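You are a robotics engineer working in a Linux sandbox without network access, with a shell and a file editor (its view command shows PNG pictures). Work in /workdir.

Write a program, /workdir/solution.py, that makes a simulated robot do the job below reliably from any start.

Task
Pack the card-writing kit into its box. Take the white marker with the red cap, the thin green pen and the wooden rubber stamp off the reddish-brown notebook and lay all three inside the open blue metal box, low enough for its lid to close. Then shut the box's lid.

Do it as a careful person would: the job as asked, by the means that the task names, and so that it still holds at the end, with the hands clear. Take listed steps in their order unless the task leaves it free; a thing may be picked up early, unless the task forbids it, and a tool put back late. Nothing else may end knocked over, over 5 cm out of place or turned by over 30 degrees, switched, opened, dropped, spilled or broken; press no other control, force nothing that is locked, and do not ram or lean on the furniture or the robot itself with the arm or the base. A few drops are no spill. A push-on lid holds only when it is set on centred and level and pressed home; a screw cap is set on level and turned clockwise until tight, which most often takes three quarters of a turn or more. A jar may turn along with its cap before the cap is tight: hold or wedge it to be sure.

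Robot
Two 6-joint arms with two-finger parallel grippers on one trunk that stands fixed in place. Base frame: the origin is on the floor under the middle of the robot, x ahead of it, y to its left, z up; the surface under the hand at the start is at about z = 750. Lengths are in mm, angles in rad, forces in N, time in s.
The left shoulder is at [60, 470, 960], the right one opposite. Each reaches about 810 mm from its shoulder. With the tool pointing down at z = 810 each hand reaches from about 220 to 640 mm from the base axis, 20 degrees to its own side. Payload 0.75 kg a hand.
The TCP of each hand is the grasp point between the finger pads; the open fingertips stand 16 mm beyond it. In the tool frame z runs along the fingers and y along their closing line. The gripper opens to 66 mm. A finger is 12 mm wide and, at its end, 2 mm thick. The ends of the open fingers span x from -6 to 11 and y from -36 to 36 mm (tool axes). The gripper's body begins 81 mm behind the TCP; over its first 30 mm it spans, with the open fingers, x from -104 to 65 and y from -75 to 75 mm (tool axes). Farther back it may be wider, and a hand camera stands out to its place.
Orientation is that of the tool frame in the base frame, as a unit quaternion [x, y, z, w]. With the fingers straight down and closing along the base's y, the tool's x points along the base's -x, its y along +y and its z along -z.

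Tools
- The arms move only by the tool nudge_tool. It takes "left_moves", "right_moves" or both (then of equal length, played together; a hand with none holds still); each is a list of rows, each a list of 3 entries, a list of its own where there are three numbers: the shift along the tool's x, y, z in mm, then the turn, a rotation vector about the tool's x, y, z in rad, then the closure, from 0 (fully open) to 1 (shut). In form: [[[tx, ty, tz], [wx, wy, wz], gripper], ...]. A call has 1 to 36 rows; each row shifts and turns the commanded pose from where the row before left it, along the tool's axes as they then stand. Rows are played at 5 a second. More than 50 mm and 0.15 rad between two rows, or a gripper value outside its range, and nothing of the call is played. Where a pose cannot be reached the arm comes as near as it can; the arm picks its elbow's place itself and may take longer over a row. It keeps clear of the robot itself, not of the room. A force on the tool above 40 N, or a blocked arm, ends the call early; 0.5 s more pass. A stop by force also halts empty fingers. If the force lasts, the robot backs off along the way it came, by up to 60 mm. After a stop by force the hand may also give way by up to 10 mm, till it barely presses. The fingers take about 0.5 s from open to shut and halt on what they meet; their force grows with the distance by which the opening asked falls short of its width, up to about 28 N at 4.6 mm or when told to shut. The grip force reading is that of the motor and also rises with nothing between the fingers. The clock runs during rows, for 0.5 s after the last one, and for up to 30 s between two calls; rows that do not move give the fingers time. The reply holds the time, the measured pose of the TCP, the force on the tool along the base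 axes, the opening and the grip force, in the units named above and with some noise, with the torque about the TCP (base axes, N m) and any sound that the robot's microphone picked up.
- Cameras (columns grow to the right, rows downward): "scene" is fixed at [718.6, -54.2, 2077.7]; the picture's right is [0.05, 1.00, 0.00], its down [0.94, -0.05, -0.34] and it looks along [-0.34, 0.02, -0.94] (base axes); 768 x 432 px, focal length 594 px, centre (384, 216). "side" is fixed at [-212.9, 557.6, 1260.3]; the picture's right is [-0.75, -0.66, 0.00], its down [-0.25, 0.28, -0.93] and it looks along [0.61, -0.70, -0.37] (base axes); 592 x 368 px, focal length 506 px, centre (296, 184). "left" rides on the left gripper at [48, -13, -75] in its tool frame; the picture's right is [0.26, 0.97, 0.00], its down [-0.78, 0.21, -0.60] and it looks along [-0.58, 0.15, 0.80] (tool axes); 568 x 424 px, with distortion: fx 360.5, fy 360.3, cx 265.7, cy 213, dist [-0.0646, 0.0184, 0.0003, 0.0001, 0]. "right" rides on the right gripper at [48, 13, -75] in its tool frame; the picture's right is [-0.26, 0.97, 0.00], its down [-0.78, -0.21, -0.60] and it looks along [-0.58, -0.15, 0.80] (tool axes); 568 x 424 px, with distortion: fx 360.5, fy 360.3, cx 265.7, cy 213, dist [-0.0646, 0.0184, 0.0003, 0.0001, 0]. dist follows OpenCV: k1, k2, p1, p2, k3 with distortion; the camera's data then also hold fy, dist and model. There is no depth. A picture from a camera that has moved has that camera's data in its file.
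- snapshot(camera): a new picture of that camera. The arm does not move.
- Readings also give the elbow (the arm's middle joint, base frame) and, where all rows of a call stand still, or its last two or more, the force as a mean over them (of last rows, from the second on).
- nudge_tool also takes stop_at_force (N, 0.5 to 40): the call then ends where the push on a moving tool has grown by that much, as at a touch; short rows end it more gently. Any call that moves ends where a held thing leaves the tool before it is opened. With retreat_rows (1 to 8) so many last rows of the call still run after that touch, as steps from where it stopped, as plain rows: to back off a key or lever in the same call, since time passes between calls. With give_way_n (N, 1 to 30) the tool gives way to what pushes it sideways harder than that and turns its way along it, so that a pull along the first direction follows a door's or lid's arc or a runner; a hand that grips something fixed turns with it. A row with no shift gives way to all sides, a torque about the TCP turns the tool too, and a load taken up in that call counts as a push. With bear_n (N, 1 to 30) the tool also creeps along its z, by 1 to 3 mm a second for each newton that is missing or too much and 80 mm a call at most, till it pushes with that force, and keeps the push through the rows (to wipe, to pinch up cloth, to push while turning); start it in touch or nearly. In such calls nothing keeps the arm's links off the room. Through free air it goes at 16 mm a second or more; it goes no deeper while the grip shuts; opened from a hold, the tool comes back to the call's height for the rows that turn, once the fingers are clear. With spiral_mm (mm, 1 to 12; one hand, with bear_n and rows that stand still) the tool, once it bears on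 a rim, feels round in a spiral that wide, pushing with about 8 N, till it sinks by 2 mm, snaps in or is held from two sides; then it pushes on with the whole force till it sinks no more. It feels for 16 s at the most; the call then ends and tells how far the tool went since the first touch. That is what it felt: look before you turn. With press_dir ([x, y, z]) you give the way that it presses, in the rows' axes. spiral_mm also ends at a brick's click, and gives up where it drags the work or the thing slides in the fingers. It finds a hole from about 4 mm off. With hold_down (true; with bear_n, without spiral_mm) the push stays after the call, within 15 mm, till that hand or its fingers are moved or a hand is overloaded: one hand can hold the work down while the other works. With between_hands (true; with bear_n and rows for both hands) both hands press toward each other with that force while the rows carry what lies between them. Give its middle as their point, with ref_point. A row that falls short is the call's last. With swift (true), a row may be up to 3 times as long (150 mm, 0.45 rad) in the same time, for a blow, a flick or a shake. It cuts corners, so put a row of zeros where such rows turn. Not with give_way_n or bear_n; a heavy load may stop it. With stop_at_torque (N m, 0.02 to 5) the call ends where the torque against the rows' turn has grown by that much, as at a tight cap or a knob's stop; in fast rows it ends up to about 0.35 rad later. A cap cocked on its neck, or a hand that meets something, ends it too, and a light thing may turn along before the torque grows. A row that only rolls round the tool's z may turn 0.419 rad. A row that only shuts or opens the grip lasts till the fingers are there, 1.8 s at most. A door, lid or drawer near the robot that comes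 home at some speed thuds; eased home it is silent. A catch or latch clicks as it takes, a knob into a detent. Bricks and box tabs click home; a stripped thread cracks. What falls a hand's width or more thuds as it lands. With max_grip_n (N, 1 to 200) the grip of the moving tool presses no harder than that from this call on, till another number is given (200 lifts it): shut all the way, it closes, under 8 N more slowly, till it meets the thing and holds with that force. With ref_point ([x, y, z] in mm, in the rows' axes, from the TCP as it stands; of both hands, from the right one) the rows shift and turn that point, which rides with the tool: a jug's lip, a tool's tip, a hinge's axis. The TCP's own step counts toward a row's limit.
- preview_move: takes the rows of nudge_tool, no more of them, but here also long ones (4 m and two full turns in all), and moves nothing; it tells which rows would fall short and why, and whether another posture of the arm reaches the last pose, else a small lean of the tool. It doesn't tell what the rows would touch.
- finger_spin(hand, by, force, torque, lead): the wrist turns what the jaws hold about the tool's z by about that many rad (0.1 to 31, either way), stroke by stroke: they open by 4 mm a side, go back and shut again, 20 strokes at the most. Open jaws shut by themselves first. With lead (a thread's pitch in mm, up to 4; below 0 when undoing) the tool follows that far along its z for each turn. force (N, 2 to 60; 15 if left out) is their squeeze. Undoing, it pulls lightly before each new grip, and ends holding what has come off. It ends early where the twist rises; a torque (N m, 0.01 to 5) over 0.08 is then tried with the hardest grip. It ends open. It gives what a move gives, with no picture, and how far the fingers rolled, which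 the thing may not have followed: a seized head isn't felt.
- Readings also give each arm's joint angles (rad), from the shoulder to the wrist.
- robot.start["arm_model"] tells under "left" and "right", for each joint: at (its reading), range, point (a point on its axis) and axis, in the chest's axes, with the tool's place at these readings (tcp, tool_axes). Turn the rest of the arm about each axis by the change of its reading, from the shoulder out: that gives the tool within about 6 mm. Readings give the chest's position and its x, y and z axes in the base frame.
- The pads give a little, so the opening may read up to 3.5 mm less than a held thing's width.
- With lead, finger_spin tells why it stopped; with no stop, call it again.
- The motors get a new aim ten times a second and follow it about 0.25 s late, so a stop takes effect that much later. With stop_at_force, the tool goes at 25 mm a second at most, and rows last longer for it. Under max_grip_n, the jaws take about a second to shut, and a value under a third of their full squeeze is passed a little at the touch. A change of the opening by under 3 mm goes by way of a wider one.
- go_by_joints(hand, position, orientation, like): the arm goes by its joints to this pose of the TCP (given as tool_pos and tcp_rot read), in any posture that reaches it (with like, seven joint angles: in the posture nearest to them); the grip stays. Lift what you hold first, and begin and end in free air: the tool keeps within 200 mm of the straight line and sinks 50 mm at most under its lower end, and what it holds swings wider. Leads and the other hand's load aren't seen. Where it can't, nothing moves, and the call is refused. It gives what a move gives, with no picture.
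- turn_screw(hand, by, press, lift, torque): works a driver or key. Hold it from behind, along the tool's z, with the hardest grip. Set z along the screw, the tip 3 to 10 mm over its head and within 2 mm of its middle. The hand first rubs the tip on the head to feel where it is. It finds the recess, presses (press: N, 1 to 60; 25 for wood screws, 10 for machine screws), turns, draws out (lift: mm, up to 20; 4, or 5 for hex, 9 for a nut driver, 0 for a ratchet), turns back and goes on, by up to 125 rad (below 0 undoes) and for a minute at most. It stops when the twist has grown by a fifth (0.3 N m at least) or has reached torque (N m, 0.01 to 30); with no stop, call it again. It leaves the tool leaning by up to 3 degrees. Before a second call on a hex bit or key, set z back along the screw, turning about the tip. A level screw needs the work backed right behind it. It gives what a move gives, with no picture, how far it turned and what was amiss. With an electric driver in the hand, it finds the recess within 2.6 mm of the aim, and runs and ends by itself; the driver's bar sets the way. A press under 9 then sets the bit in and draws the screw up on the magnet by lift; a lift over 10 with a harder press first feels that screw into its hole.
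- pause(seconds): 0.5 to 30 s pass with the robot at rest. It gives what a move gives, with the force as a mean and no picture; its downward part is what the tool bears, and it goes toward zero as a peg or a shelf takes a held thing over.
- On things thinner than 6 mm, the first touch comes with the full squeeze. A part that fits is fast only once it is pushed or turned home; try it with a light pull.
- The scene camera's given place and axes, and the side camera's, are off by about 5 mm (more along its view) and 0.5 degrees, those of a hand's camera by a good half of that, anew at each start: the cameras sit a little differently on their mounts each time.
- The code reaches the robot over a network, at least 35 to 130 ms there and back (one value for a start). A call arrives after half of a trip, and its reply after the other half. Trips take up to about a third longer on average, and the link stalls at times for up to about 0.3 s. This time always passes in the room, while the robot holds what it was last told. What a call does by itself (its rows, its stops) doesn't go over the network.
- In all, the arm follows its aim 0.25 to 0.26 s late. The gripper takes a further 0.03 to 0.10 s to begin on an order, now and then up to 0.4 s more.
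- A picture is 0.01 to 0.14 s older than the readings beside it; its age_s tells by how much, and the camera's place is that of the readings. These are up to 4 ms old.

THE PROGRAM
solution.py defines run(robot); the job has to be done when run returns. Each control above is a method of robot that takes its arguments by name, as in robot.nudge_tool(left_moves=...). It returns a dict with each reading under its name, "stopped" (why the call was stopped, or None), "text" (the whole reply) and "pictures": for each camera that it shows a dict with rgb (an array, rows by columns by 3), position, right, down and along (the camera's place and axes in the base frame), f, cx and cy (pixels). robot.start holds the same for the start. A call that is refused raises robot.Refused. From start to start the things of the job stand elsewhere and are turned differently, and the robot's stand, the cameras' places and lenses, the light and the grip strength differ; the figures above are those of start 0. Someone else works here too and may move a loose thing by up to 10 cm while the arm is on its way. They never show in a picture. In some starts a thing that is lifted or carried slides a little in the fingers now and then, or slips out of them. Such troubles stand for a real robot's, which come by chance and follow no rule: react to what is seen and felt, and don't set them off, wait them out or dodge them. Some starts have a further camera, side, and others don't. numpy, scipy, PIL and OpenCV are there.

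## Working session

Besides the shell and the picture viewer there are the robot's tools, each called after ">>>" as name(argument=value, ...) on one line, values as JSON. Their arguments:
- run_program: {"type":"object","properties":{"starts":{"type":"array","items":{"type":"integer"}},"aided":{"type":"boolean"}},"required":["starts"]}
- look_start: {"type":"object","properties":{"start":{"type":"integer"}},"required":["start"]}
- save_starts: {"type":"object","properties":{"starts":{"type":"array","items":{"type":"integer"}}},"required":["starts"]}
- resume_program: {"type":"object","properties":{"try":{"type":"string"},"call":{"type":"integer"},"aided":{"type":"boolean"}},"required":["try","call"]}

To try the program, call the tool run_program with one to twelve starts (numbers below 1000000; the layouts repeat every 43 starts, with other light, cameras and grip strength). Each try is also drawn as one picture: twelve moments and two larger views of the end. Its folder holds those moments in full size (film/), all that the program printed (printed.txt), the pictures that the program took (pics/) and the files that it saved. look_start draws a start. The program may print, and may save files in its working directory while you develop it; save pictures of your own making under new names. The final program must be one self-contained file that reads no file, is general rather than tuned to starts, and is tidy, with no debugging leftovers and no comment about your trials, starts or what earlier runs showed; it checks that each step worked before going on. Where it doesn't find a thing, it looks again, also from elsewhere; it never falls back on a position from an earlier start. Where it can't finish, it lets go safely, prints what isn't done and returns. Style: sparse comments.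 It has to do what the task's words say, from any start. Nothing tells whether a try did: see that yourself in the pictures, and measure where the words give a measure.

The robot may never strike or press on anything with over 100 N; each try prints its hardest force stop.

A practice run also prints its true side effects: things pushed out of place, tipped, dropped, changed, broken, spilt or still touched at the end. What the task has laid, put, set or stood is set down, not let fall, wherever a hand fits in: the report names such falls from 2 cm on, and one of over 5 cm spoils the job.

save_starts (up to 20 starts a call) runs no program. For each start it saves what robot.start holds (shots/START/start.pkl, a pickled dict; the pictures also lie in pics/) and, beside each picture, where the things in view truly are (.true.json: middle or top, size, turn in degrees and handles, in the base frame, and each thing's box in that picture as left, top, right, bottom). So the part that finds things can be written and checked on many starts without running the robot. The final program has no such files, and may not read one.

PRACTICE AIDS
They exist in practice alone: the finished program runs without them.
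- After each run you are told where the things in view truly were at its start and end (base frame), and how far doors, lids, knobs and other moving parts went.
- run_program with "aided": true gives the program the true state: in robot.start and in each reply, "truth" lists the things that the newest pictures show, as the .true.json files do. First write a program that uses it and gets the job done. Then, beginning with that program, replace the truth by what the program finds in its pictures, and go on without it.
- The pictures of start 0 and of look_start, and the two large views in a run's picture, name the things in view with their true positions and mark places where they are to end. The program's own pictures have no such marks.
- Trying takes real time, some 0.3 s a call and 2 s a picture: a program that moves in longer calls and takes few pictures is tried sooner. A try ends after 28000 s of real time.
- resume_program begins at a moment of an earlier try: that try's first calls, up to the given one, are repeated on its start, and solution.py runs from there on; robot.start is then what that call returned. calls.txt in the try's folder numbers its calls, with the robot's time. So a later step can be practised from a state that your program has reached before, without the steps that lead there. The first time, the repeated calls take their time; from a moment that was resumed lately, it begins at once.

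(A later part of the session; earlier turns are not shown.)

View /workdir/v/a.png

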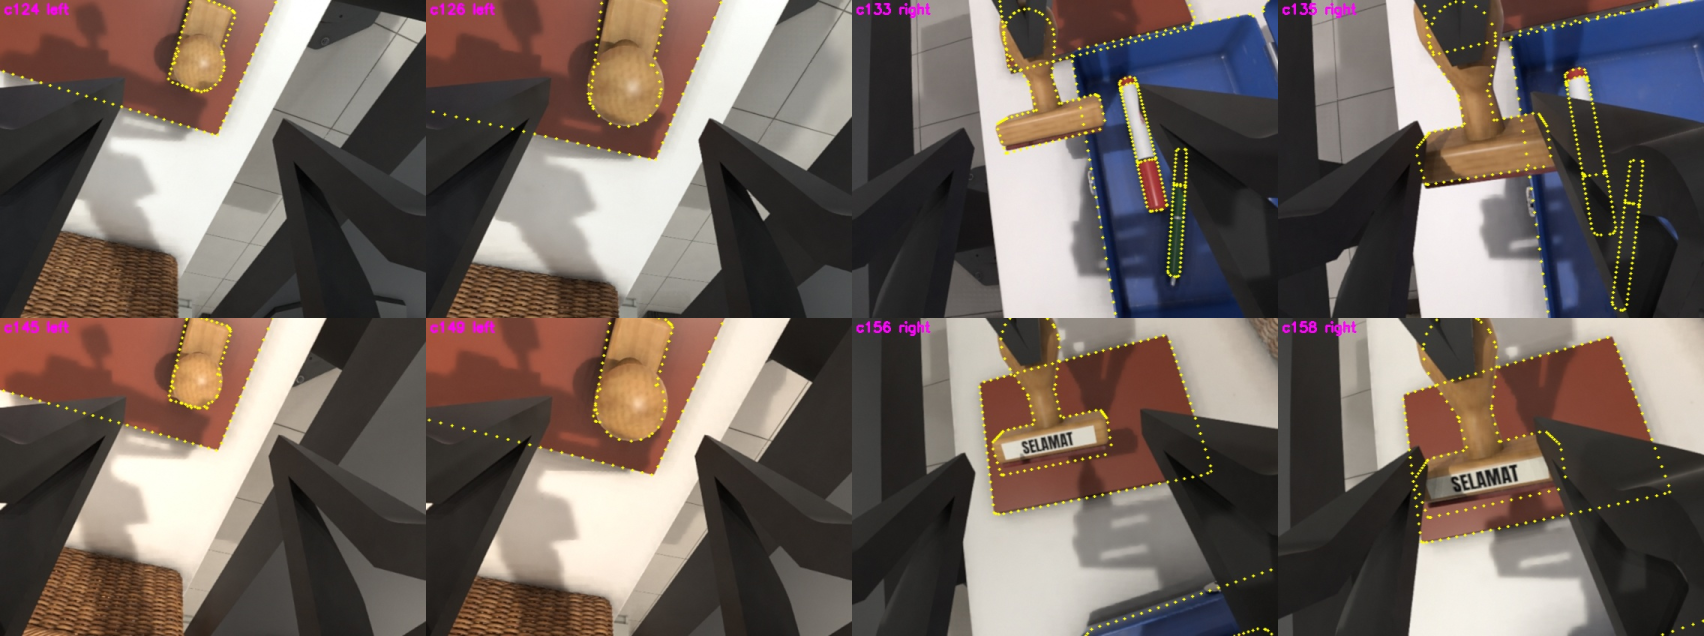

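```bash
cd /workdir && wc -l src/*.py && cat src/a_geom.py src/b_arm.py src/c_shapes.py
```

```text
  116 src/a_geom.py
  103 src/b_arm.py
  163 src/c_shapes.py
  236 src/d_vision.py
  120 src/e_world.py
  168 src/f_rig.py
  296 src/g_plan.py
  261 src/h_job.py
 1463 total
"""Pack the stamp, the marker and the pen into the cash box, then ease its lid shut.

Things are found by fitting their shapes to the pictures. Each is carried by one hand where
that hand reaches both ends of the way, and is otherwise passed from hand to hand.
Lengths are in mm; poses are 4x4 matrices in the base frame.
"""
import itertools
from collections import namedtuple
from contextlib import suppress

import cv2
import numpy as np
from scipy.linalg import block_diag
from scipy.spatial import ConvexHull
from scipy.spatial.transform import Rotation

HANDS = ("left", "right")
OTHER = {"left": "right", "right": "left"}
SIDE = {"left": 1.0, "right": -1.0}
UP = np.array([0.0, 0.0, 1.0])
TABLE_Z = 750.0
rad = np.radians


class Trouble(Exception):
    """A step did not work out; look again and try anew."""


# ---------------------------------------------------------------- poses

def shift(x=0.0, y=0.0, z=0.0):
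    x, y, z = np.broadcast_arrays(x, y, z)
    T = np.tile(np.eye(4), x.shape + (1, 1))
    T[..., 0, 3], T[..., 1, 3], T[..., 2, 3] = x, y, z
    return T


def turn(axis, angle):
    i, j = {"x": (1, 2), "y": (2, 0), "z": (0, 1)}[axis]
    T = np.tile(np.eye(4), np.shape(angle) + (1, 1))
    T[..., i, i] = T[..., j, j] = np.cos(angle)
    T[..., j, i] = np.sin(angle)
    T[..., i, j] = -np.sin(angle)
    return T


def pose(R, p):
    T = np.eye(4)
    T[:3, :3], T[:3, 3] = R, p
    return T


def inverse(T):
    out = np.zeros_like(T)
    out[..., :3, :3] = np.swapaxes(T[..., :3, :3], -1, -2)
    out[..., :3, 3:] = -out[..., :3, :3] @ T[..., :3, 3:]
    out[..., 3, 3] = 1
    return out


def carry(T, points):
    return np.asarray(points) @ np.swapaxes(T[..., :3, :3], -1, -2) + T[..., None, :3, 3]


def nudged(T, x):
    """T shifted by x[:3] and turned about its own origin by x[3:], in the outer axes."""
    out = T.copy()
    out[..., :3, :3] = cv2.Rodrigues(np.array(x[3:], float))[0] @ T[..., :3, :3]
    out[..., :3, 3] += x[:3]
    return out


def moved(T, offset):
    return shift(offset[..., 0], offset[..., 1], offset[..., 2]) @ T


def gap(A, B):
    """The x for which nudged(A, x) is B."""
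    w = Rotation.from_matrix(B[:3, :3] @ A[:3, :3].T).as_rotvec()
    return np.r_[B[:3, 3] - A[:3, 3], w]


def line(A, B, step=8.0):
    x = gap(A, B)
    n = int(np.ceil(max(np.linalg.norm(x[:3]) / step, np.linalg.norm(x[3:]) * 200 / step, 1)))
    return np.array([nudged(A, x * k / n) for k in range(n + 1)])


def grid(*ranges):
    return np.array(list(itertools.product(*ranges)), float).T


def ramp(x, zero, one):
    return np.clip((x - zero) / (one - zero), 0, 1)


def norm(v):
    return np.linalg.norm(v, axis=-1)


def differs(A, B, mm, angle):
    x = gap(A, B)
    return norm(x[:3]) > mm or norm(x[3:]) > angle


def loose(mm, angle):
    """The covariance of a pose that is unsure in every way."""
    return np.diag([mm ** 2] * 3 + [angle ** 2] * 3)


def flat(mm, angle):
    """The covariance of a pose that rests on a level floor."""
    return np.diag([mm ** 2, mm ** 2, 0, 0, 0, angle ** 2])


DOWN = turn("y", np.pi)

# ---------------------------------------------------------------- the arms' geometry

UPPER_ARM, FOREARM, HAND_LENGTH, ELBOW_OFFSET = 305.9, 300.0, 200.0, 0.196
JOINT_LOW = np.array([-1.9, -1.2, 0.36, -2.0, 0.35, -2.9])
JOINT_HIGH = np.array([1.9, 1.17, 2.7, 2.0, 2.12, 2.9])
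FULL_OPEN, TIP, PAD_MIDDLE = 66.0, 16.0, 2.5
FINGER_BALLS = 24


def shoulder(hand):
    return np.array([60.0, 470.0 * SIDE[hand], 960.0])


def joint_frames(hand, q):
    base = shift(*shoulder(hand)) @ turn("z", q[..., 0])
    upper = base @ turn("y", q[..., 1] + ELBOW_OFFSET)
    fore = upper @ shift(z=UPPER_ARM) @ turn("y", q[..., 2] - ELBOW_OFFSET)
    roll = fore @ shift(z=FOREARM) @ turn("z", q[..., 3])
    bend = roll @ turn("y", q[..., 4])
    return base, upper, fore, roll, bend, bend @ turn("z", q[..., 5]) @ shift(z=HAND_LENGTH)


def tool_pose(hand, q):
    return joint_frames(hand, q)[-1]


def jacobian(hand, q):
    frames = joint_frames(hand, q)
    axes = np.array([F[:3, k] for F, k in zip(frames, (2, 1, 1, 2, 1, 2))])
    levers = np.array([frames[-1][:3, 3] - F[:3, 3] for F in frames])
    return np.vstack([np.cross(axes, levers).T, axes.T])


def joints_for(hand, T):
    """Elbow-up joint angles for tool poses."""
    d = T[..., :3, 3] - HAND_LENGTH * T[..., :3, 2] - shoulder(hand)
    far = norm(d)
    lean = np.arccos(d[..., 2] / far)
    heading = np.arctan2(d[..., 1], d[..., 0])
    excess = UPPER_ARM ** 2 - FOREARM ** 2
    upper = lean - np.arccos(np.clip((far ** 2 + excess) / (2 * UPPER_ARM * far), -1, 1))
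    fore = lean + np.arccos(np.clip((far ** 2 - excess) / (2 * FOREARM * far), -1, 1))
    M = turn("y", -fore) @ turn("z", -heading) @ T
    return np.stack([heading, upper - ELBOW_OFFSET, fore - upper + ELBOW_OFFSET,
                     np.arctan2(M[..., 1, 2], M[..., 0, 2]), np.arccos(np.clip(M[..., 2, 2], -1, 1)),
                     np.arctan2(M[..., 2, 1], -M[..., 2, 0])], -1)


def leeway(q):
    """How far (rad) the joints stay within their range."""
    return np.minimum(q - JOINT_LOW, JOINT_HIGH - q).min(-1)


def hand_balls(hand, opening):
    """Rows of x, y, z, radius that cover the hand in its own frame, fingers first."""
    finger = [(14, -1, 7, 1.2, 2), (3, -4, 9, 3, 3.5), (-10, -7, 11.5, 5, 5.5),
              (-25, -11, 14, 7.5, 8), (-45, -16, 17, 11, 12), (-65, -12, 13, 11, 12)]
    balls = [(x, s * (opening / 2 + y), z, r)
             for z, x0, x1, y, r in finger for x in (x0, x1) for s in (1, -1)]
    balls += [(x, y, -86, 17) for x in (-13, 14) for y in (-63, -38, -13, 13, 38, 63)]
    balls += [(55, -13 * SIDE[hand], -81, 15), (38, -13 * SIDE[hand], -86, 10)]
    balls += [(x, y, z, 21) for x, z in ((-92, -115), (-70, -124)) for y in (-10, 10)]
    balls += [(-45, 0, -122, 17), (-5, 0, -115, 31), (0, 0, -150, 36), (0, 0, -178, 35),
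              (0, 0, -203, 35)]
    return np.array(balls, float)


def placed(T, balls):
    centres = carry(T, balls[:, :3])
    return np.concatenate([centres, np.broadcast_to(balls[:, 3:], centres.shape[:-1] + (1,))], -1)


def link_balls(hand, q):
    _, upper, fore, _, _, _ = joint_frames(hand, q)
    on_fore = np.array([(0, 0, z, 37 if z > 170 else 30) for z in range(0, 280, 30)], float)
    on_upper = np.array([(0, 0, z, 40) for z in (0, 60, 120, 180, 240)], float)
    return np.concatenate([placed(fore, on_fore), placed(upper, on_upper)], -2)


def ball_gap(A, B):
    """The least distance between two sets of balls."""
    a, b = A[..., :3], B[..., :3]
    square = (a * a).sum(-1)[..., :, None] + (b * b).sum(-1)[..., None, :] - 2 * a @ np.swapaxes(b, -1, -2)
    return (np.sqrt(np.maximum(square, 0)) - A[..., :, None, 3] - B[..., None, :, 3]).min((-1, -2))


def block(T, low, high):
    low, high = np.array(low, float), np.array(high, float)
    return inverse(T @ shift(*(low + high) / 2)), (high - low) / 2


def block_gap(balls, blocks):
    """The least distance between balls (..., n, 4) and any of the blocks."""
    least = np.full(balls.shape[:-2], 1e3)
    rows = balls.reshape(-1, 4).astype(np.float32).T.copy()
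    for T, half in blocks:
        T = T.astype(np.float32)
        d = np.abs(T[:3, :3] @ rows[:3] + T[:3, 3:]) - half.astype(np.float32)[:, None]
        d = np.sqrt((np.maximum(d, 0) ** 2).sum(0)) + np.minimum(d.max(0), 0) - rows[3]
        least = np.minimum(least, d.reshape(balls.shape[:-1]).min(-1))
    return least


# ---------------------------------------------------------------- the things' shapes

BLUE, BROWN, RED, WHITE, GREEN, WOOD, DARK, ROBOT, ROBOT_OR_BOX = range(9)
BOX_HALF, BOX_HEIGHT, BOX_FLOOR = np.array([123.6, 82.8]), 53.4, 2.0
BOOK_HALF, BOOK_HEIGHT = np.array([105.0, 75.0]), 14.0
LID_OPEN, LID_REACH, LID_THICK = rad(105), 169.4, 23.6


class Solid:
    """A convex piece of one colour."""

    def __init__(self, colour, corners):
        self.colour, self.corners = colour, np.array(corners, float)
        self.centre = self.corners.mean(0)
        hull = ConvexHull(self.corners)
        self.planes = hull.equations
        self.faces = np.unique(self.planes.round(5), axis=0)
        self.size = np.sort(np.ptp(self.corners, axis=0))
        self.inradius = -(self.planes[:, :3] @ self.centre + self.planes[:, 3]).max()
        self.edges = np.array([(face[k - 1], face[k - 2], i, j)
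                               for i, face in enumerate(hull.simplices)
                               for k, j in enumerate(hull.neighbors[i])
                               if j > i and self.planes[i, :3] @ self.planes[j, :3] < 0.99999])

    def contour(self, eye, step):
        """Points along the silhouette seen from the eye, and their outward normals."""
        facing = self.planes[:, :3] @ eye + self.planes[:, 3] > 0
        edges = self.edges[facing[self.edges[:, 2]] != facing[self.edges[:, 3]]]
        start = self.corners[edges[:, 0]]
        along = self.corners[edges[:, 1]] - start
        lengths = norm(along)
        marks = np.arange(step / 2, lengths.sum(), step)
        k = np.searchsorted(lengths.cumsum(), marks)
        points = start[k] + along[k] * ((lengths.cumsum()[k] - marks) / lengths[k])[:, None]
        normals = np.cross(points - eye, along[k])
        outward = np.sign((normals * (points - self.centre)).sum(1))
        return points, normals * (outward / norm(normals))[:, None]

    def entry(self, eye, points):
        """At which share of the way to each point the line of sight enters the piece, or inf."""
        slope = (points - eye) @ self.faces[:, :3].T
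        t = -(self.faces[:, :3] @ eye + self.faces[:, 3]) / np.where(abs(slope) < 1e-9, 1e-9, slope)
        enter, leave = np.where(slope < 0, t, -1e9).max(1), np.where(slope >= 0, t, 1e9).min(1)
        return np.where((enter < leave) & (leave > 0), enter, np.inf)


def rounded(half, radius, z, y=0.0):
    angles = rad(np.arange(4)[:, None] * 90 + np.array([0, 45, 90]))
    centres = np.array([(1, 1), (-1, 1), (-1, -1), (1, -1)]) * (np.array(half) - radius)
    return [(cx + radius * np.cos(a), y + cy + radius * np.sin(a), z)
            for (cx, cy), corner in zip(centres, angles) for a in corner]


def turned(colour, profile, axis):
    angles = np.arange(14) * 2 * np.pi / 14
    rings = [(r * np.cos(a), r * np.sin(a), at) for at, r in profile for a in angles]
    return Solid(colour, np.roll(rings, 1 if axis == "x" else 0, axis=1))


def lid_frame(angle):
    return shift(0, 86, 54) @ turn("x", -angle)


def box_parts(lid_angle):
    body = rounded(BOX_HALF, 6.4, BOX_HEIGHT) + rounded((117, 77.4), 6.4, 0)
    lid = (rounded((122.7, 82.3), 6.9, -1.2, -87.1) + rounded((122.7, 82.3), 6.9, 19.7, -87.1)
           + rounded((118.9, 78.5), 6.9, LID_THICK, -87.1))
    return [Solid(BLUE, body), Solid(BLUE, carry(lid_frame(lid_angle), lid))]


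class Thing:
    """parts: what is seen of it. rests: its poses on a level floor. step: spacing of outline points."""

    def __init__(self, name, parts, step, rests):
        self.name, self.step, self.rests, self.parts = name, step, rests, parts
        self.keys = list({part.colour: part for part in parts[::-1] if part.colour != DARK}.values())
        self.pose = None

    def spans(self, points, half):
        """Which points lie over the rectangle of these half sizes about the thing's origin."""
        if self.pose is None:
            return np.zeros(len(points), bool)
        return (abs(carry(inverse(self.pose), points)[..., :2]) < half).all(-1)


def open_fingers():
    levels = ((15, (-1.9, 8.1), (33, 33.5)), (-26, (-10.3, 16.9), (33, 49.7)))
    return Thing("fingers", [Solid(ROBOT, [(x, side * y, z) for z, xs, ys in levels for x in xs for y in ys])
                             for side in (1, -1)], 1.5, [])


Grip = namedtuple("Grip", "pose width cost")


def from_above(tilt, flip, depth):
    """The tool's pose with the origin between its pads, depth beyond the TCP."""
    return turn("y", rad(tilt)) @ DOWN @ turn("z", rad(flip)) @ shift(x=-PAD_MIDDLE, z=-depth)


class Rod(Thing):
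    """A pen along its x axis. picks: grips where it lies. takes: grips beside another hand's,
    from which the hand's camera sees the coloured part."""

    def __init__(self, name, parts, half, radius):
        super().__init__(name, parts, 4, [shift(z=radius)])
        self.balls = np.array([(x, 0, 0, radius) for x in np.linspace(radius - half, half - radius, 13)])
        self.lying = [(shift(z=radius) @ turn("x", rad(roll)), abs(roll) / 6) for roll in (0, -12, 12, -24, 24)]
        self.picks, self.takes = [], []
        for at, tilt, flip in itertools.product((0, -15, 15, -30, 30), (0, -15, 15, -30, 30), (0, 180)):
            depth = TIP - (radius - 6 * abs(np.sin(rad(tilt)))) / np.cos(rad(tilt))
            self.picks.append(Grip(shift(at) @ from_above(tilt, flip, depth), 2 * radius,
                                   abs(tilt) / 4 + abs(at) / 15))
        for at, tilt, flip, roll in itertools.product((-45, -32, 32, 45), (0, -15, 15), (0, 180),
                                                      (-105, -85, 85, 105)):
            take = turn("x", rad(roll)) @ shift(at) @ from_above(tilt, flip, 6)
            if carry(inverse(take), [parts[0].centre])[0, 0] < 15:
                self.takes.append(Grip(take, 2 * radius, abs(tilt) / 8 + abs(at) / 15))

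    def regarded(self, grip):
        """The same grip, with the rod's frame rolled so that the tool comes from above."""
        return turn("x", -np.arctan2(grip[1, 2], -grip[2, 2])) @ grip

    def at_rest(self, T):
        return shift(*T[:3, 3]) @ turn("z", np.arctan2(T[1, 0], T[0, 0]))


class Stamp(Thing):
    """Its origin is under the base, x runs along the base and z toward the knob."""

    def __init__(self):
        knob = [(38, 7.6), (45, 10), (55, 14), (62, 15.2), (68, 14), (73, 10.8), (76.5, 6), (78, 1)]
        parts = [Solid(WOOD, rounded((31, 16), 2, 1) + rounded((31, 16), 2, 19)),
                 turned(WOOD, [(19, 7.5), (38, 7.5)], "z"), turned(WOOD, knob, "z")]
        self.lying = [(shift(z=16) @ turn("x", rad(roll)) @ shift(z=-39), 0) for roll in (-90, 90)]
        super().__init__("stamp", parts, 4, [np.eye(4), shift(z=16) @ turn("x", rad(91)),
                                             shift(z=29) @ turn("y", rad(111)) @ shift(z=-19)])
        self.balls = np.array([(x, y, 9.5, 10.5) for x in (-22, -7, 7, 22) for y in (-7, 7)]
                              + [(0, 0, 26, 7.5), (0, 0, 36, 7.5), (0, 0, 47, 10.5), (0, 0, 62, 15.5)])
        self.picks, self.takes = [], []
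        for yaw, tilt, roll, flip in itertools.product((0, 90), (0, -15, 15, -30, 30), (0, -15, 15), (0, 180)):
            self.picks.append(Grip(shift(z=62) @ turn("z", rad(yaw)) @ turn("x", rad(roll)) @ from_above(tilt, flip, 3),
                                   30, abs(tilt) / 5 + abs(roll) / 4 + yaw / 20))
        for (at, width), side, tilt, flip in itertools.product(((33, 15), (62, 30)), (0, 90, 180, 270),
                                                               (0, -15, 15, -28, 28), (0, 180)):
            grip = Grip(shift(z=at) @ turn("z", rad(side)) @ turn("x", rad(90)) @ turn("z", rad(90))
                        @ from_above(tilt, flip, 2), width, abs(tilt) / 8 + (at - 33) / 3)
            self.picks.append(grip)
            if side % 180 == 0:
                self.takes.append(grip)

    def regarded(self, grip):
        return grip

    def at_rest(self, T):
        return T


def make_items():
    marker = [turned(RED, [(-67.5, 7), (-64, 9), (-21, 9.4)], "x"), turned(WHITE, [(-19, 9), (60, 9)], "x"),
              turned(RED, [(60, 9), (67.5, 8.3)], "x")]
    pen = [turned(GREEN, [(-19.5, 5.2), (60, 5.2), (63, 4)], "x"), turned(DARK, [(-54, 4.6), (-19.5, 5.3)], "x")]
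    return [Rod("marker", marker, 67.5, 9.2), Rod("pen", pen, 71, 5.2), Stamp()]
```

```bash
cd /workdir && cat src/g_plan.py
```

```text
# ---------------------------------------------------------------- planning

AMPLE, HOPELESS = 26.0, -25.0
PASS_COST = 7.0
Move = namedtuple("Move", "score pose way index")
Pass = namedtuple("Pass", "score giver_pose take")


def backed(T, way, distance):
    return moved(T, np.multiply.outer(distance, way))


def opening_for(grip):
    return min(grip.width + 28, FULL_OPEN)


def astride_lid(x, heading, flip, lag):
    """Tool poses in the lid's frame, with one open finger on either side of its edge."""
    return (shift(x, 18 + 33 * abs(np.sin(lag)) - LID_REACH, LID_THICK / 2) @ turn("x", lag) @ turn("z", heading)
            @ turn("x", rad(-90)) @ turn("z", flip) @ shift(x=-PAD_MIDDLE, z=-TIP))


class Planner:
    """Scores are the room that a move leaves, in mm and up to AMPLE, less what speaks against it.
    After a failure, whim lets other choices come first."""

    def __init__(self, rig, world):
        self.rig, self.world = rig, world
        self.whim = 0.0

    def varied(self, costs):
        return costs + RANDOM.uniform(0, self.whim, np.shape(costs))

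    def room(self, arm, q, opening, item=None, grip=None, low=False, others=None, lid=True):
        """item is being handled, and held if grip is given; low lets the fingers down to the floor."""
        balls = arm.balls(q, opening)
        floor = (balls[..., FINGER_BALLS:, 2] - balls[..., FINGER_BALLS:, 3]).min(-1) - TABLE_Z - 35
        balls[..., :FINGER_BALLS, 3] -= 7
        if grip is not None:
            load = placed(arm.pose_at(q) @ inverse(grip), item.balls - [0, 0, 0, 10])
            balls = np.concatenate([balls, load], -2)
        room = np.minimum(floor, block_gap(balls, self.world.blocks(lid)))
        if not low:
            room = np.minimum(room, (balls[..., 2] - balls[..., 3]).min(-1) - TABLE_Z - BOOK_HEIGHT)
        for thing in self.world.items:
            if thing is not item and thing in self.world.known():
                near = balls[..., :FINGER_BALLS + 18, :] if low else balls
                room = np.minimum(room, ball_gap(near, placed(thing.pose, thing.balls)) + 4)
        return room if others is None else np.minimum(room, ball_gap(balls, others))

    def comfort(self, arm, poses, *state, **options):
        q = arm.joints(poses)
        margin = leeway(q)
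        score = np.full(margin.shape, -200.0)
        fit = margin > 0.02
        if fit.any():
            score[fit] = (np.minimum(self.room(arm, q[fit], *state, **options), AMPLE)
                          - 50 * np.maximum(0.16 - margin[fit], 0))
        return score

    def ranked(self, arm, poses, costs, depths, *state, **options):
        """The best of these tool poses, each with the best way to come at it."""
        there, costs = self.comfort(arm, poses, *state, low=True, **options), self.varied(costs)
        top = np.argsort(costs - there)[:25]
        axial = -poses[top, :3, 2]
        ways = np.stack([axial * 0 + UP, (axial + UP) / norm(axial + UP)[:, None], axial], 1)
        along = moved(poses[top, None, None], ways[:, :, None] * np.array(depths)[:, None])
        on_way = self.comfort(arm, along, *state, low=True, **options).min(2) + 3
        score = np.minimum(on_way, there[top, None])
        best = (score + 0.1 * on_way - [0, 0.5, 1]).argmax(1)
        moves = [Move(score[n, w] - costs[k], poses[k], ways[n, w], k) for n, (k, w) in enumerate(zip(top, best))]
        return sorted(moves, key=lambda move: -move.score)

    def picks(self, arm, item):
        poses = item.pose @ np.array([grip.pose for grip in item.picks])
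        tips = carry(poses, [(PAD_MIDDLE, y, TIP) for y in (-20, 20)])[..., 2].min(1)
        sound = (poses[:, 2, 2] < -0.8) & (tips > self.world.floor_at(item.pose[:3, 3]) - 3)
        costs = np.array([grip.cost for grip in item.picks]) + 500 * ~sound
        return self.ranked(arm, poses, costs, (25, 50, 80), opening_for(item.picks[0]), item)

    def crowding(self, item, balls):
        """The cost of laying the item, as these balls, on or near the others."""
        costs = 0
        for other in self.world.items:
            if other is not item and other in self.world.known():
                apart = ball_gap(balls, placed(other.pose, other.balls))
                costs = costs + np.clip(8 - apart, 0, 12) + 6 * (apart < 0)
        return costs

    def spots_in_box(self, item):
        """Poses in which the item may lie in the box, and their costs. Pens leave the middle free."""
        rod = isinstance(item, Rod)
        if rod:
            x, y, yaw = grid((-32, 0, 32), range(-54, 55, 9), (0, 180, -18, 18, 162, 198))
        else:
            x, y, yaw = grid(range(-66, 67, 22), range(-33, 34, 11), range(0, 360, 30))
        level = self.world.box.pose @ shift(x, y, BOX_FLOOR) @ turn("z", rad(yaw))
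        balls = placed(level @ item.lying[0][0], item.balls)
        inside = abs(carry(inverse(self.world.box.pose), balls[..., :3])[..., :2])
        to_wall = (BOX_HALF - 6 - inside - balls[..., 3:]).min((1, 2))
        costs = (0.6 * np.maximum(16 - to_wall, 0) + rod * 0.18 * np.maximum(45 - inside[..., 1].min(1), 0)
                 + self.crowding(item, balls))
        keep = to_wall > 6
        return (np.concatenate([level[keep] @ rest for rest, _ in item.lying]),
                np.concatenate([costs[keep] + cost for _, cost in item.lying]))

    def spots_on_notebook(self, item):
        x, y, yaw = grid((-40, 0, 40), (-40, 0, 40), range(0, 360, 30))
        level = self.world.notebook.pose @ shift(x, y, BOOK_HEIGHT) @ turn("z", rad(yaw))
        poses = np.concatenate([level @ rest for rest in [item.rests[0]] + [rest for rest, _ in item.lying]])
        balls = placed(poses, item.balls)
        inside = abs(carry(inverse(self.world.notebook.pose), balls[..., :3])[..., :2])
        return poses, np.maximum(inside - BOOK_HALF + 10, 0).max((1, 2)) + self.crowding(item, balls)

    def placing(self, arm, item, grip, spots):
        poses, costs = spots[0] @ grip.pose, spots[1]
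        upright = poses[:, 2, 2] < -0.78
        if not upright.any():
            return Move(-200, None, None, None)
        return self.ranked(arm, poses[upright], costs[upright], (25, 55, 90, 140), grip.width + 10, item, grip.pose)[0]

    def hands_apart(self, giver, grip, takes):
        """The room between the two hands while the taker comes in and the giver goes away."""
        taker = self.rig.other(giver)
        steps = shift(z=-np.array([0, 15, 35]))[:, None]
        holding = placed(grip.pose, hand_balls(giver.hand, grip.width))
        leaving = placed(grip.pose @ steps, hand_balls(giver.hand, grip.width + 16))
        poses = np.array([take.pose for take in takes])
        coming = placed(poses @ steps, hand_balls(taker.hand, opening_for(takes[0])))
        taken = placed(poses, hand_balls(taker.hand, takes[0].width))
        return np.minimum(ball_gap(coming, holding), ball_gap(taken, leaving)).min(0)

    def passing(self, giver, item, grip, onward):
        """Where the hands best meet; onward scores how well each take can then be set down."""
        taker = self.rig.other(giver)
        apart = self.hands_apart(giver, grip, item.takes)
        worth = {k: min(AMPLE, 1.6 * apart[k] + 6, onward(take) + 4) - self.varied(take.cost)
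                 for k, take in enumerate(item.takes) if apart[k] > 2}
        x, y, z, yaw, roll = grid((300, 345, 390), (-50, 0, 50), (880, 930, 980, 1030),
                                  (0, -25, 25, 180, 155, 205), (-55, -42, -30, 30, 42, 55))
        middle = item.balls[:, :3].mean(0)
        places = shift(x, y, z) @ turn("z", rad(yaw)) @ turn("x", rad(roll)) @ shift(*-middle)
        giving = self.comfort(giver, places @ grip.pose @ shift(z=-np.array([0, 70]))[:, None], grip.width + 16, item)
        giving = np.minimum(giving.min(0), self.comfort(giver, places @ grip.pose, grip.width, item, grip.pose))
        costs = self.varied((z - 880) / 40 + abs(x - 360) / 40)
        top = np.argsort(costs - giving)[:150]
        best = Pass(-200, None, None)
        for k in sorted(worth, key=worth.get, reverse=True)[:8]:
            take = item.takes[k]
            poses = places[top] @ take.pose @ shift(z=-np.array([0, 70]))[:, None]
            taking = self.comfort(taker, poses, opening_for(take), item).min(0)
            looks_down = -(poses[0] @ taker.mount)[:, 2, 2]
            score = np.minimum(giving[top], taking) - costs[top] - 8 * (1 - looks_down) + worth[k] - AMPLE + 4
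            if score.max() > best.score:
                best = Pass(score.max(), places[top[score.argmax()]] @ grip.pose, take)
        return best

    def onward(self, arm, item, spots):
        known = {}

        def score(take):
            grip = take._replace(pose=item.regarded(take.pose))
            key = (grip.pose.round(2) + 0.0).tobytes()
            if key not in known:
                known[key] = self.placing(arm, item, grip, spots).score
            return known[key]
        return score

    def delivering(self, arm, item, grip, spots, onward):
        """The score of the best way from this grip into the box, and its pass if it has one."""
        direct = self.placing(arm, item, grip, spots).score
        if direct < AMPLE - PASS_COST - 4:
            meeting = self.passing(arm, item, grip, onward)
            if meeting.score - PASS_COST > direct:
                return meeting.score - PASS_COST, meeting
        return direct, None

    def fetching(self, item):
        """The arm and pick that start the best way into the box."""
        spots, best = self.spots_in_box(item), (-np.inf,)
        for arm in self.rig.arms.values():
            onward = self.onward(self.rig.other(arm), item, spots)
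            for pick in self.picks(arm, item)[:10]:
                if pick.score < -5 - self.whim or 1.5 * pick.score + AMPLE < best[0]:
                    break
                rest = self.delivering(arm, item, item.picks[pick.index], spots, onward)[0]
                if rest > HOPELESS and 1.5 * pick.score + rest > best[0]:
                    best = 1.5 * pick.score + rest, arm, pick
        if len(best) == 1:
            raise Trouble(f"no hand gets the {item.name} into the box")
        return best[1:]

    def lowering(self):
        """The arm and the tool poses that lead the lid down as far as can be reached."""
        angles = np.arange(self.world.lid_angle, rad(12), -rad(7.5))
        x, heading, flip, first, last = grid((-102, -68, 68, 102), range(-120, 121, 30), (0, 180),
                                             (-30, -15, 0, 15), (-15, 0, 15, 30))
        lags = rad(first + np.linspace(0, 1, len(angles))[:, None] * (last - first))
        grips = astride_lid(x, rad(heading), rad(flip), lags)
        lid = [block(np.eye(4), (-123, -LID_REACH, -1), (123, 0, LID_THICK))]
        best = (-np.inf,)
        for arm in self.rig.arms.values():
            balls = hand_balls(arm.hand, FULL_OPEN)
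            balls[FINGER_BALLS:, 3] += 12
            play = block_gap(placed(grips, balls), lid).min(0)
            poses = self.world.box.pose @ lid_frame(angles)[:, None] @ grips[:, play > 7]
            coming = self.comfort(arm, poses[0] @ shift(z=-65), FULL_OPEN)
            there = np.minimum(self.comfort(arm, poses, FULL_OPEN, lid=False), coming)
            there[1:][abs(np.diff(arm.joints(poses), axis=0)).max(2) > 0.6] = -200
            leaving = self.comfort(arm, poses @ shift(z=-50), FULL_OPEN, lid=False)
            score = np.minimum(np.minimum.accumulate(there), leaving)
            score = np.where((score > 8) & (angles < rad(56))[:, None], score - 30 * angles[:, None], -np.inf)
            score += self.varied(np.minimum(play[play > 7], 16))
            if score.max() > best[0]:
                end, k = np.unravel_index(score.argmax(), score.shape)
                best = score.max(), arm, poses[:end + 1, k]
        if len(best) == 1:
            raise Trouble("no hand reaches the lid")
        return best[1:]

    def pressing(self):
        """The arm and the move that bring shut fingers down on the front of the closed lid."""
        x, y, yaw, tilt = grid((-85, -60, 60, 85), (-65, -45, -20), range(0, 360, 30), (0, 20))
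        poses = (self.world.box.pose @ lid_frame(0) @ shift(x, y - 86, LID_THICK) @ turn("z", rad(yaw))
                 @ turn("y", rad(tilt)) @ DOWN @ shift(z=-TIP))
        costs = tilt / 5 + abs(x) / 30 + (y + 65) / 8
        moves = {arm: self.ranked(arm, poses, costs, (25, 60), 0, lid=False)[0] for arm in self.rig.arms.values()}
        arm = max(moves, key=lambda each: moves[each].score)
        if moves[arm].score < 0:
            raise Trouble("no hand reaches the lid")
        return arm, moves[arm]

    def lookouts(self, spot):
        """Arms and poses from which a hand's camera sees the spot from various sides."""
        for yaw in rad([0, 70, -70, 140, -140]):
            back, z = grid((80, 130, 190), (1000, 1050))
            poses = shift(spot[0], spot[1], z) @ turn("z", yaw) @ shift(-back) @ DOWN
            scores = {arm: self.comfort(arm, poses, FULL_OPEN) for arm in self.rig.arms.values()}
            arm = max(scores, key=lambda each: scores[each].max())
            if scores[arm].max() > 15:
                yield arm, poses[scores[arm].argmax()]

    def surroundings(self, arm):
        """How the arm's hand stands, and the other arm as balls."""
        other = self.rig.other(arm)
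        others = other.balls(other.q, other.width)
        if other.load:
            others = np.vstack([others, placed(other.load_pose, other.load.balls)])
        return (max(arm.width, arm.opening), arm.load, arm.grip and arm.grip.pose), others

    def way_out(self, arm):
        """The end of a short straight retreat, or None if the hand stands in the clear."""
        state, others = self.surroundings(arm)
        if self.room(arm, arm.q, *state, others=others) > 30:
            return None
        axial = -arm.pose[:3, 2]
        ways = np.array([axial, (axial + UP) / norm(axial + UP), UP])
        poses = moved(arm.pose, ways[:, None] * np.array([15, 35, 70])[:, None])
        return poses[self.comfort(arm, poses, *state, low=True, others=others).sum(1).argmax(), -1]

    def route(self, arm, goal):
        """A fine joint path to the goal that keeps clear of everything."""
        state, others = self.surroundings(arm)
        start, end = arm.q, arm.joints(goal)
        if leeway(end) < -0.03:
            raise Trouble(f"the {arm.hand} arm doesn't reach there")
        ends = self.room(arm, np.array([start, end]), *state, others=others)

        def through(vias, count):
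            t = np.linspace(0, 1, count)[:, None]
            a, b = vias[..., :1, :], vias[..., 1:, :]
            return (1 - t) ** 3 * start + 3 * t * (1 - t) * ((1 - t) * a + t * b) + t ** 3 * end

        def judge(vias):
            q = through(vias, 36)
            tips = tool_pose(arm.hand, q)[..., :3, 3]
            way = np.concatenate([0 * tips[:, :1, 0], norm(np.diff(tips, axis=1)).cumsum(1)], 1)
            wanted = np.minimum(np.minimum(ends[0] + 0.3 * way, ends[1] + 0.3 * (way[:, -1:] - way)), 35)
            lack = np.maximum(wanted - self.room(arm, q, *state, others=others), 0)
            beyond = np.maximum(-leeway(q) - 0.03, 0).max(1)
            off_table = np.maximum(280 - tips[..., 0], 0).mean(1) * bool(arm.load)
            length = way[:, -1] + 60 * norm(np.diff(q, axis=1)).sum(1)
            return length + 25 * lack.max(1) + 100 * lack.mean(1) + 5000 * beyond + 5 * off_table, lack.max(1)

        best = straight = start + np.outer([1 / 3, 2 / 3], end - start)
        if judge(best[None])[1][0] > 4:
            trials = np.array([straight + [0, -back, -up, 0, up + back, 0]
                               for back in (0, 0.2, 0.5) for up in (0, 0.2, 0.45)])
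            for scale in (0.3, 0.25, 0.2, 0.15, 0.1, 0.07, 0.05, 0.03):
                cost, lack = judge(trials)
                best, short = trials[cost.argmin()], lack[cost.argmin()]
                trials = np.concatenate([best[None], best + RANDOM.normal(0, scale, (40, 2, 6))])
            if short > 22:
                raise Trouble(f"the {arm.hand} arm finds no free way")
        return through(best, 100)[1:]
```

```bash
cd /workdir && cat src/h_job.py
```

```text
# ---------------------------------------------------------------- the job

TRIES = 6


class Job:
    def __init__(self, robot):
        self.rig, self.world = Rig(robot), World()
        self.planner = Planner(self.rig, self.world)
        self.arms = list(self.rig.arms.values())
        self.failures = dict.fromkeys(self.world.items + [self.world.box], 0)
        self.subject, self.shut = self.world.box, False

    def travel(self, arm, goal, within=None):
        self.rig.follow(arm, self.planner.route(arm, goal), 26 if arm.load else 36)
        if within:
            self.rig.settle(arm, goal, within)

    def park(self, arm):
        """Wait beside the work, out of the fixed camera's way and with the hand's camera on it."""
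        side = SIDE[arm.hand]
        goal = shift(215, 300 * side, 1070) @ turn("z", -side * rad(55)) @ DOWN
        arm.opening = FULL_OPEN
        if differs(arm.pose, goal, 45, 0.5):
            self.travel(arm, goal)

    def survey(self, radius=200):
        self.world.survey(self.rig.view("scene", self.world.box), radius)

    def check_box(self, planned):
        self.survey()
        if differs(planned, self.world.box.pose, 6, rad(3)):
            raise Trouble("the box has moved")

    def look(self, arm, wanted=()):
        """Take a picture with the hand's camera and learn from it where that hand truly is."""
        view = self.rig.view(arm.hand, self.world.box)
        return view, arm.learn(lambda expected, spread: self.world.align(view, expected, spread, wanted))

    def overview(self):
        for arm in self.arms:
            self.park(arm)
        view = self.rig.view("scene", self.world.box)
        if self.world.box.pose is not None:
            self.world.gauge_lid(view)
        self.world.survey(view, 200)

    def find(self, thing):
        """Look farther afield, and then with the hands' cameras from all sides."""
        if thing.pose is None:
            self.survey(450)
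        for arm, goal in self.planner.lookouts(self.world.last_seen.get(thing, (400, 0))):
            if thing.pose is not None:
                break
            self.park(self.rig.other(arm))
            self.travel(arm, goal)
            self.look(arm, [thing])
        if thing.pose is None:
            raise Trouble(f"the {thing.name} is not to be seen")

    def hold(self, arm, item, grip, way_back):
        """Shut the fingers and check that the item is between them."""
        self.rig.set_opening(arm, 0)
        if abs(arm.width - grip.width + 1.5) > 6:
            self.rig.set_opening(arm, opening_for(grip))
            self.rig.glide(arm, [backed(arm.pose, way_back, 75)])
            raise Trouble(f"the {arm.hand} hand missed the {item.name}")
        x, _, z = (inverse(item.pose @ grip.pose) @ arm.pose)[:3, 3]
        arm.load, arm.grip = item, grip._replace(pose=item.regarded(grip.pose @ shift(x, 0, z)))
        self.world.held.add(item)

    def forget_load(self, arm):
        item, arm.load, arm.grip = arm.load, None, None
        self.world.held.discard(item)
        self.world.last_seen[item] = arm.pose[:3, 3]

    def pick(self, item):
        arm, move = self.planner.fetching(item)
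        rig, grip, box = self.rig, item.picks[move.index], self.world.box.pose
        goal, planned = move.pose, item.pose
        self.park(rig.other(arm))
        arm.opening = opening_for(grip)
        self.travel(arm, backed(goal, move.way, 80))
        self.check_box(box)
        for heights in ((50, 32), (6,)):
            self.look(arm, [item])
            if item.pose is not None and (inverse(planned) @ item.pose)[0, 0] < 0 and isinstance(item, Stamp):
                item.pose = item.pose @ turn("z", np.pi)
            if item.pose is None or differs(planned, item.pose, 14, rad(14)):
                raise Trouble(f"the {item.name} is not where it was")
            goal = item.pose @ grip.pose
            rig.glide(arm, backed(goal, move.way, np.array(heights)), 2.5 if heights[-1] > 10 else None)
        if carry(goal, [(PAD_MIDDLE, 0, TIP)])[0, 2] < self.world.floor_at(item.pose[:3, 3]) + 5:
            rig.feel_down(arm, 14)
        else:
            rig.glide(arm, [goal], 2.5)
        self.hold(arm, item, grip, move.way)
        lifted = backed(arm.pose, UP, 10)
        rig.glide(arm, [lifted, backed(lifted, move.way, 65)])

    def measure_load(self, giver, taker):
        """Find the held item in the picture of the other hand's camera. It may have swung between the pads."""
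        item, pivot, axis = giver.load, giver.pose[:3, 3], giver.pose[:3, 1]
        view, _ = self.look(taker)
        spread = loose(5, rad(2.5)) + block_diag(np.zeros((3, 3)), np.outer(axis, axis) * rad(12) ** 2)
        item.pose = giver.load_pose
        for scale, blur in ((1, 2), (0.3, 1)):
            item.pose = view.climb(view.outline(item, item.pose), pivot, spread * scale, 1000, blur) @ item.pose
        lever = np.eye(6)
        lever[:3, 3:] = np.cross(item.pose[:3, 3] - pivot, np.eye(3))
        view.fit([item], [lever @ spread @ lever.T])
        share, in_sight = view.match(item, item.pose)
        if share > 0.5 and in_sight > 0.15:
            giver.grip = giver.grip._replace(pose=inverse(item.pose) @ giver.pose)
        item.pose = giver.load_pose

    def pass_over(self, giver, meeting):
        rig, item, take = self.rig, giver.load, meeting.take
        taker = rig.other(giver)
        self.park(taker)
        self.travel(giver, meeting.giver_pose)
        self.travel(taker, giver.load_pose @ take.pose @ shift(z=-70))
        for distances in ((55, 32), (0,)):
            self.measure_load(giver, taker)
            if giver.width < 3 or self.planner.hands_apart(giver, giver.grip, [take])[0] < -4:
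                raise Trouble(f"the {item.name} has slipped in the fingers")
            taker.opening = opening_for(take)
            rig.glide(taker, item.pose @ take.pose @ shift(z=-np.array(distances)), 2, 10)
        self.hold(taker, item, take, -taker.pose[:3, 2])
        width, giver.load, giver.grip = giver.grip.width, None, None
        rig.set_opening(giver, width + 16)
        rig.glide(giver, [giver.pose @ shift(z=-70)])
        self.park(giver)
        rig.set_opening(taker, 0)
        return taker

    def set_down(self, arm, spots):
        rig, item, grip, box = self.rig, arm.load, arm.grip, self.world.box.pose
        move = self.planner.placing(arm, item, grip, spots)
        if move.score < HOPELESS:
            raise Trouble(f"the {arm.hand} hand finds no place for the {item.name}")
        self.park(rig.other(arm))
        self.travel(arm, backed(move.pose, move.way, 140))
        self.check_box(box)
        rig.glide(arm, [backed(move.pose, move.way, 80)], 3)
        self.check_box(box)
        above = backed(move.pose, UP, 12)
        rig.glide(arm, [backed(above, move.way, 15), above], speed=8)
        if arm.pose[2, 3] > above[2, 3] + 12:
            raise Trouble(f"the {item.name} is caught on something")
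        rig.feel_down(arm, 22)
        self.forget_load(arm)
        item.pose = item.at_rest(move.pose @ inverse(grip.pose))
        rig.set_opening(arm, grip.width + 10)
        rig.glide(arm, [backed(arm.pose, UP, 20), backed(move.pose, move.way, 90), backed(move.pose, move.way, 140)])
        rig.set_opening(arm, FULL_OPEN)
        self.look(arm, [item])

    def deliver(self, arm):
        item, planner = arm.load, self.planner
        spots = planner.spots_in_box(item)
        onward = planner.onward(self.rig.other(arm), item, spots)
        score, meeting = planner.delivering(arm, item, arm.grip, spots, onward)
        if score < HOPELESS or self.failures[item] >= TRIES:
            self.set_down(arm, planner.spots_on_notebook(item))
            raise Trouble(f"the {item.name} had to be put back")
        if meeting:
            arm = self.pass_over(arm, meeting)
        self.set_down(arm, planner.spots_in_box(item))

    def lower_lid(self):
        """Take the lid's edge between the open fingers and lead it down."""
        arm, poses = self.planner.lowering()
        rig, box = self.rig, self.world.box.pose
        self.travel(arm, poses[0] @ shift(z=-65), 3)
        self.check_box(box)
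        rig.glide(arm, poses[:1], 3, 10)
        rig.glide(arm, poses[1:], speed=10)
        rig.glide(arm, [poses[-1] @ shift(z=-50)], speed=6)
        self.world.lid_angle = 0
        self.world.box.parts = box_parts(0)

    def press_lid(self):
        """Press the lid home and feel that it lies level with the rim."""
        arm, move = self.planner.pressing()
        rig, box = self.rig, self.world.box.pose
        arm.opening = 0
        self.travel(arm, backed(move.pose, move.way, 60))
        self.check_box(box)
        rig.glide(arm, [backed(move.pose, move.way, 20)], 3, 8)
        rig.feel_down(arm, 30)
        proud = arm.pose[2, 3] - move.pose[2, 3]
        rig.glide(arm, [backed(arm.pose, move.way, 60)])
        self.park(arm)
        if proud > 9:
            raise Trouble(f"the lid stands {proud:.0f} mm proud")
        self.shut = True

    def step(self):
        """Do the next part of the job, going by what is seen and felt. False when nothing is left to try."""
        world = self.world
        for arm in self.arms:
            if arm.load:
                self.subject = arm.load
                self.deliver(arm)
                return True
        self.overview()
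        if self.failures[world.box] >= TRIES:
            return False
        self.subject = world.box
        self.find(world.box)
        self.find(world.notebook)
        waiting = [item for item in world.items if not world.packed(item)]
        if not waiting:
            (self.lower_lid if world.lid_angle else self.press_lid)()
            return not self.shut
        waiting = [item for item in waiting if self.failures[item] < TRIES]
        if not waiting or not world.lid_angle:
            return False
        self.subject = item = waiting[0]
        for arm in self.arms:
            self.look(arm)
        self.find(item)
        if not world.packed(item):
            self.pick(item)
        return True

    def recover(self):
        """See what the hands still hold, and draw them back into the clear."""
        self.failures[self.subject] += 1
        self.planner.whim = 2.0 * (self.failures[self.subject] - 1)
        for arm in self.arms:
            if arm.load:
                with suppress(Trouble):
                    self.rig.set_opening(arm, 0)
                if arm.width < 3:
                    arm.load.pose = None
                    self.forget_load(arm)
        for arm in sorted(self.arms, key=lambda each: bool(each.load)):
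            goal = self.planner.way_out(arm)
            if goal is not None:
                with suppress(Trouble):
                    self.rig.glide(arm, [goal], speed=10)

    def undone(self):
        left = [f"the {item.name} is not in the box" for item in self.world.items if not self.world.packed(item)]
        return left + ["the lid is not shut"] * (not self.shut)


def run(robot):
    job = Job(robot)
    for _ in range(60):
        try:
            if not job.step():
                break
        except Trouble as trouble:
            print(f"Trying again: {trouble}.")
            job.recover()
    undone = job.undone()
    print("Not done: " + "; ".join(undone) + "." if undone else "The kit is packed and the lid is shut.")
```

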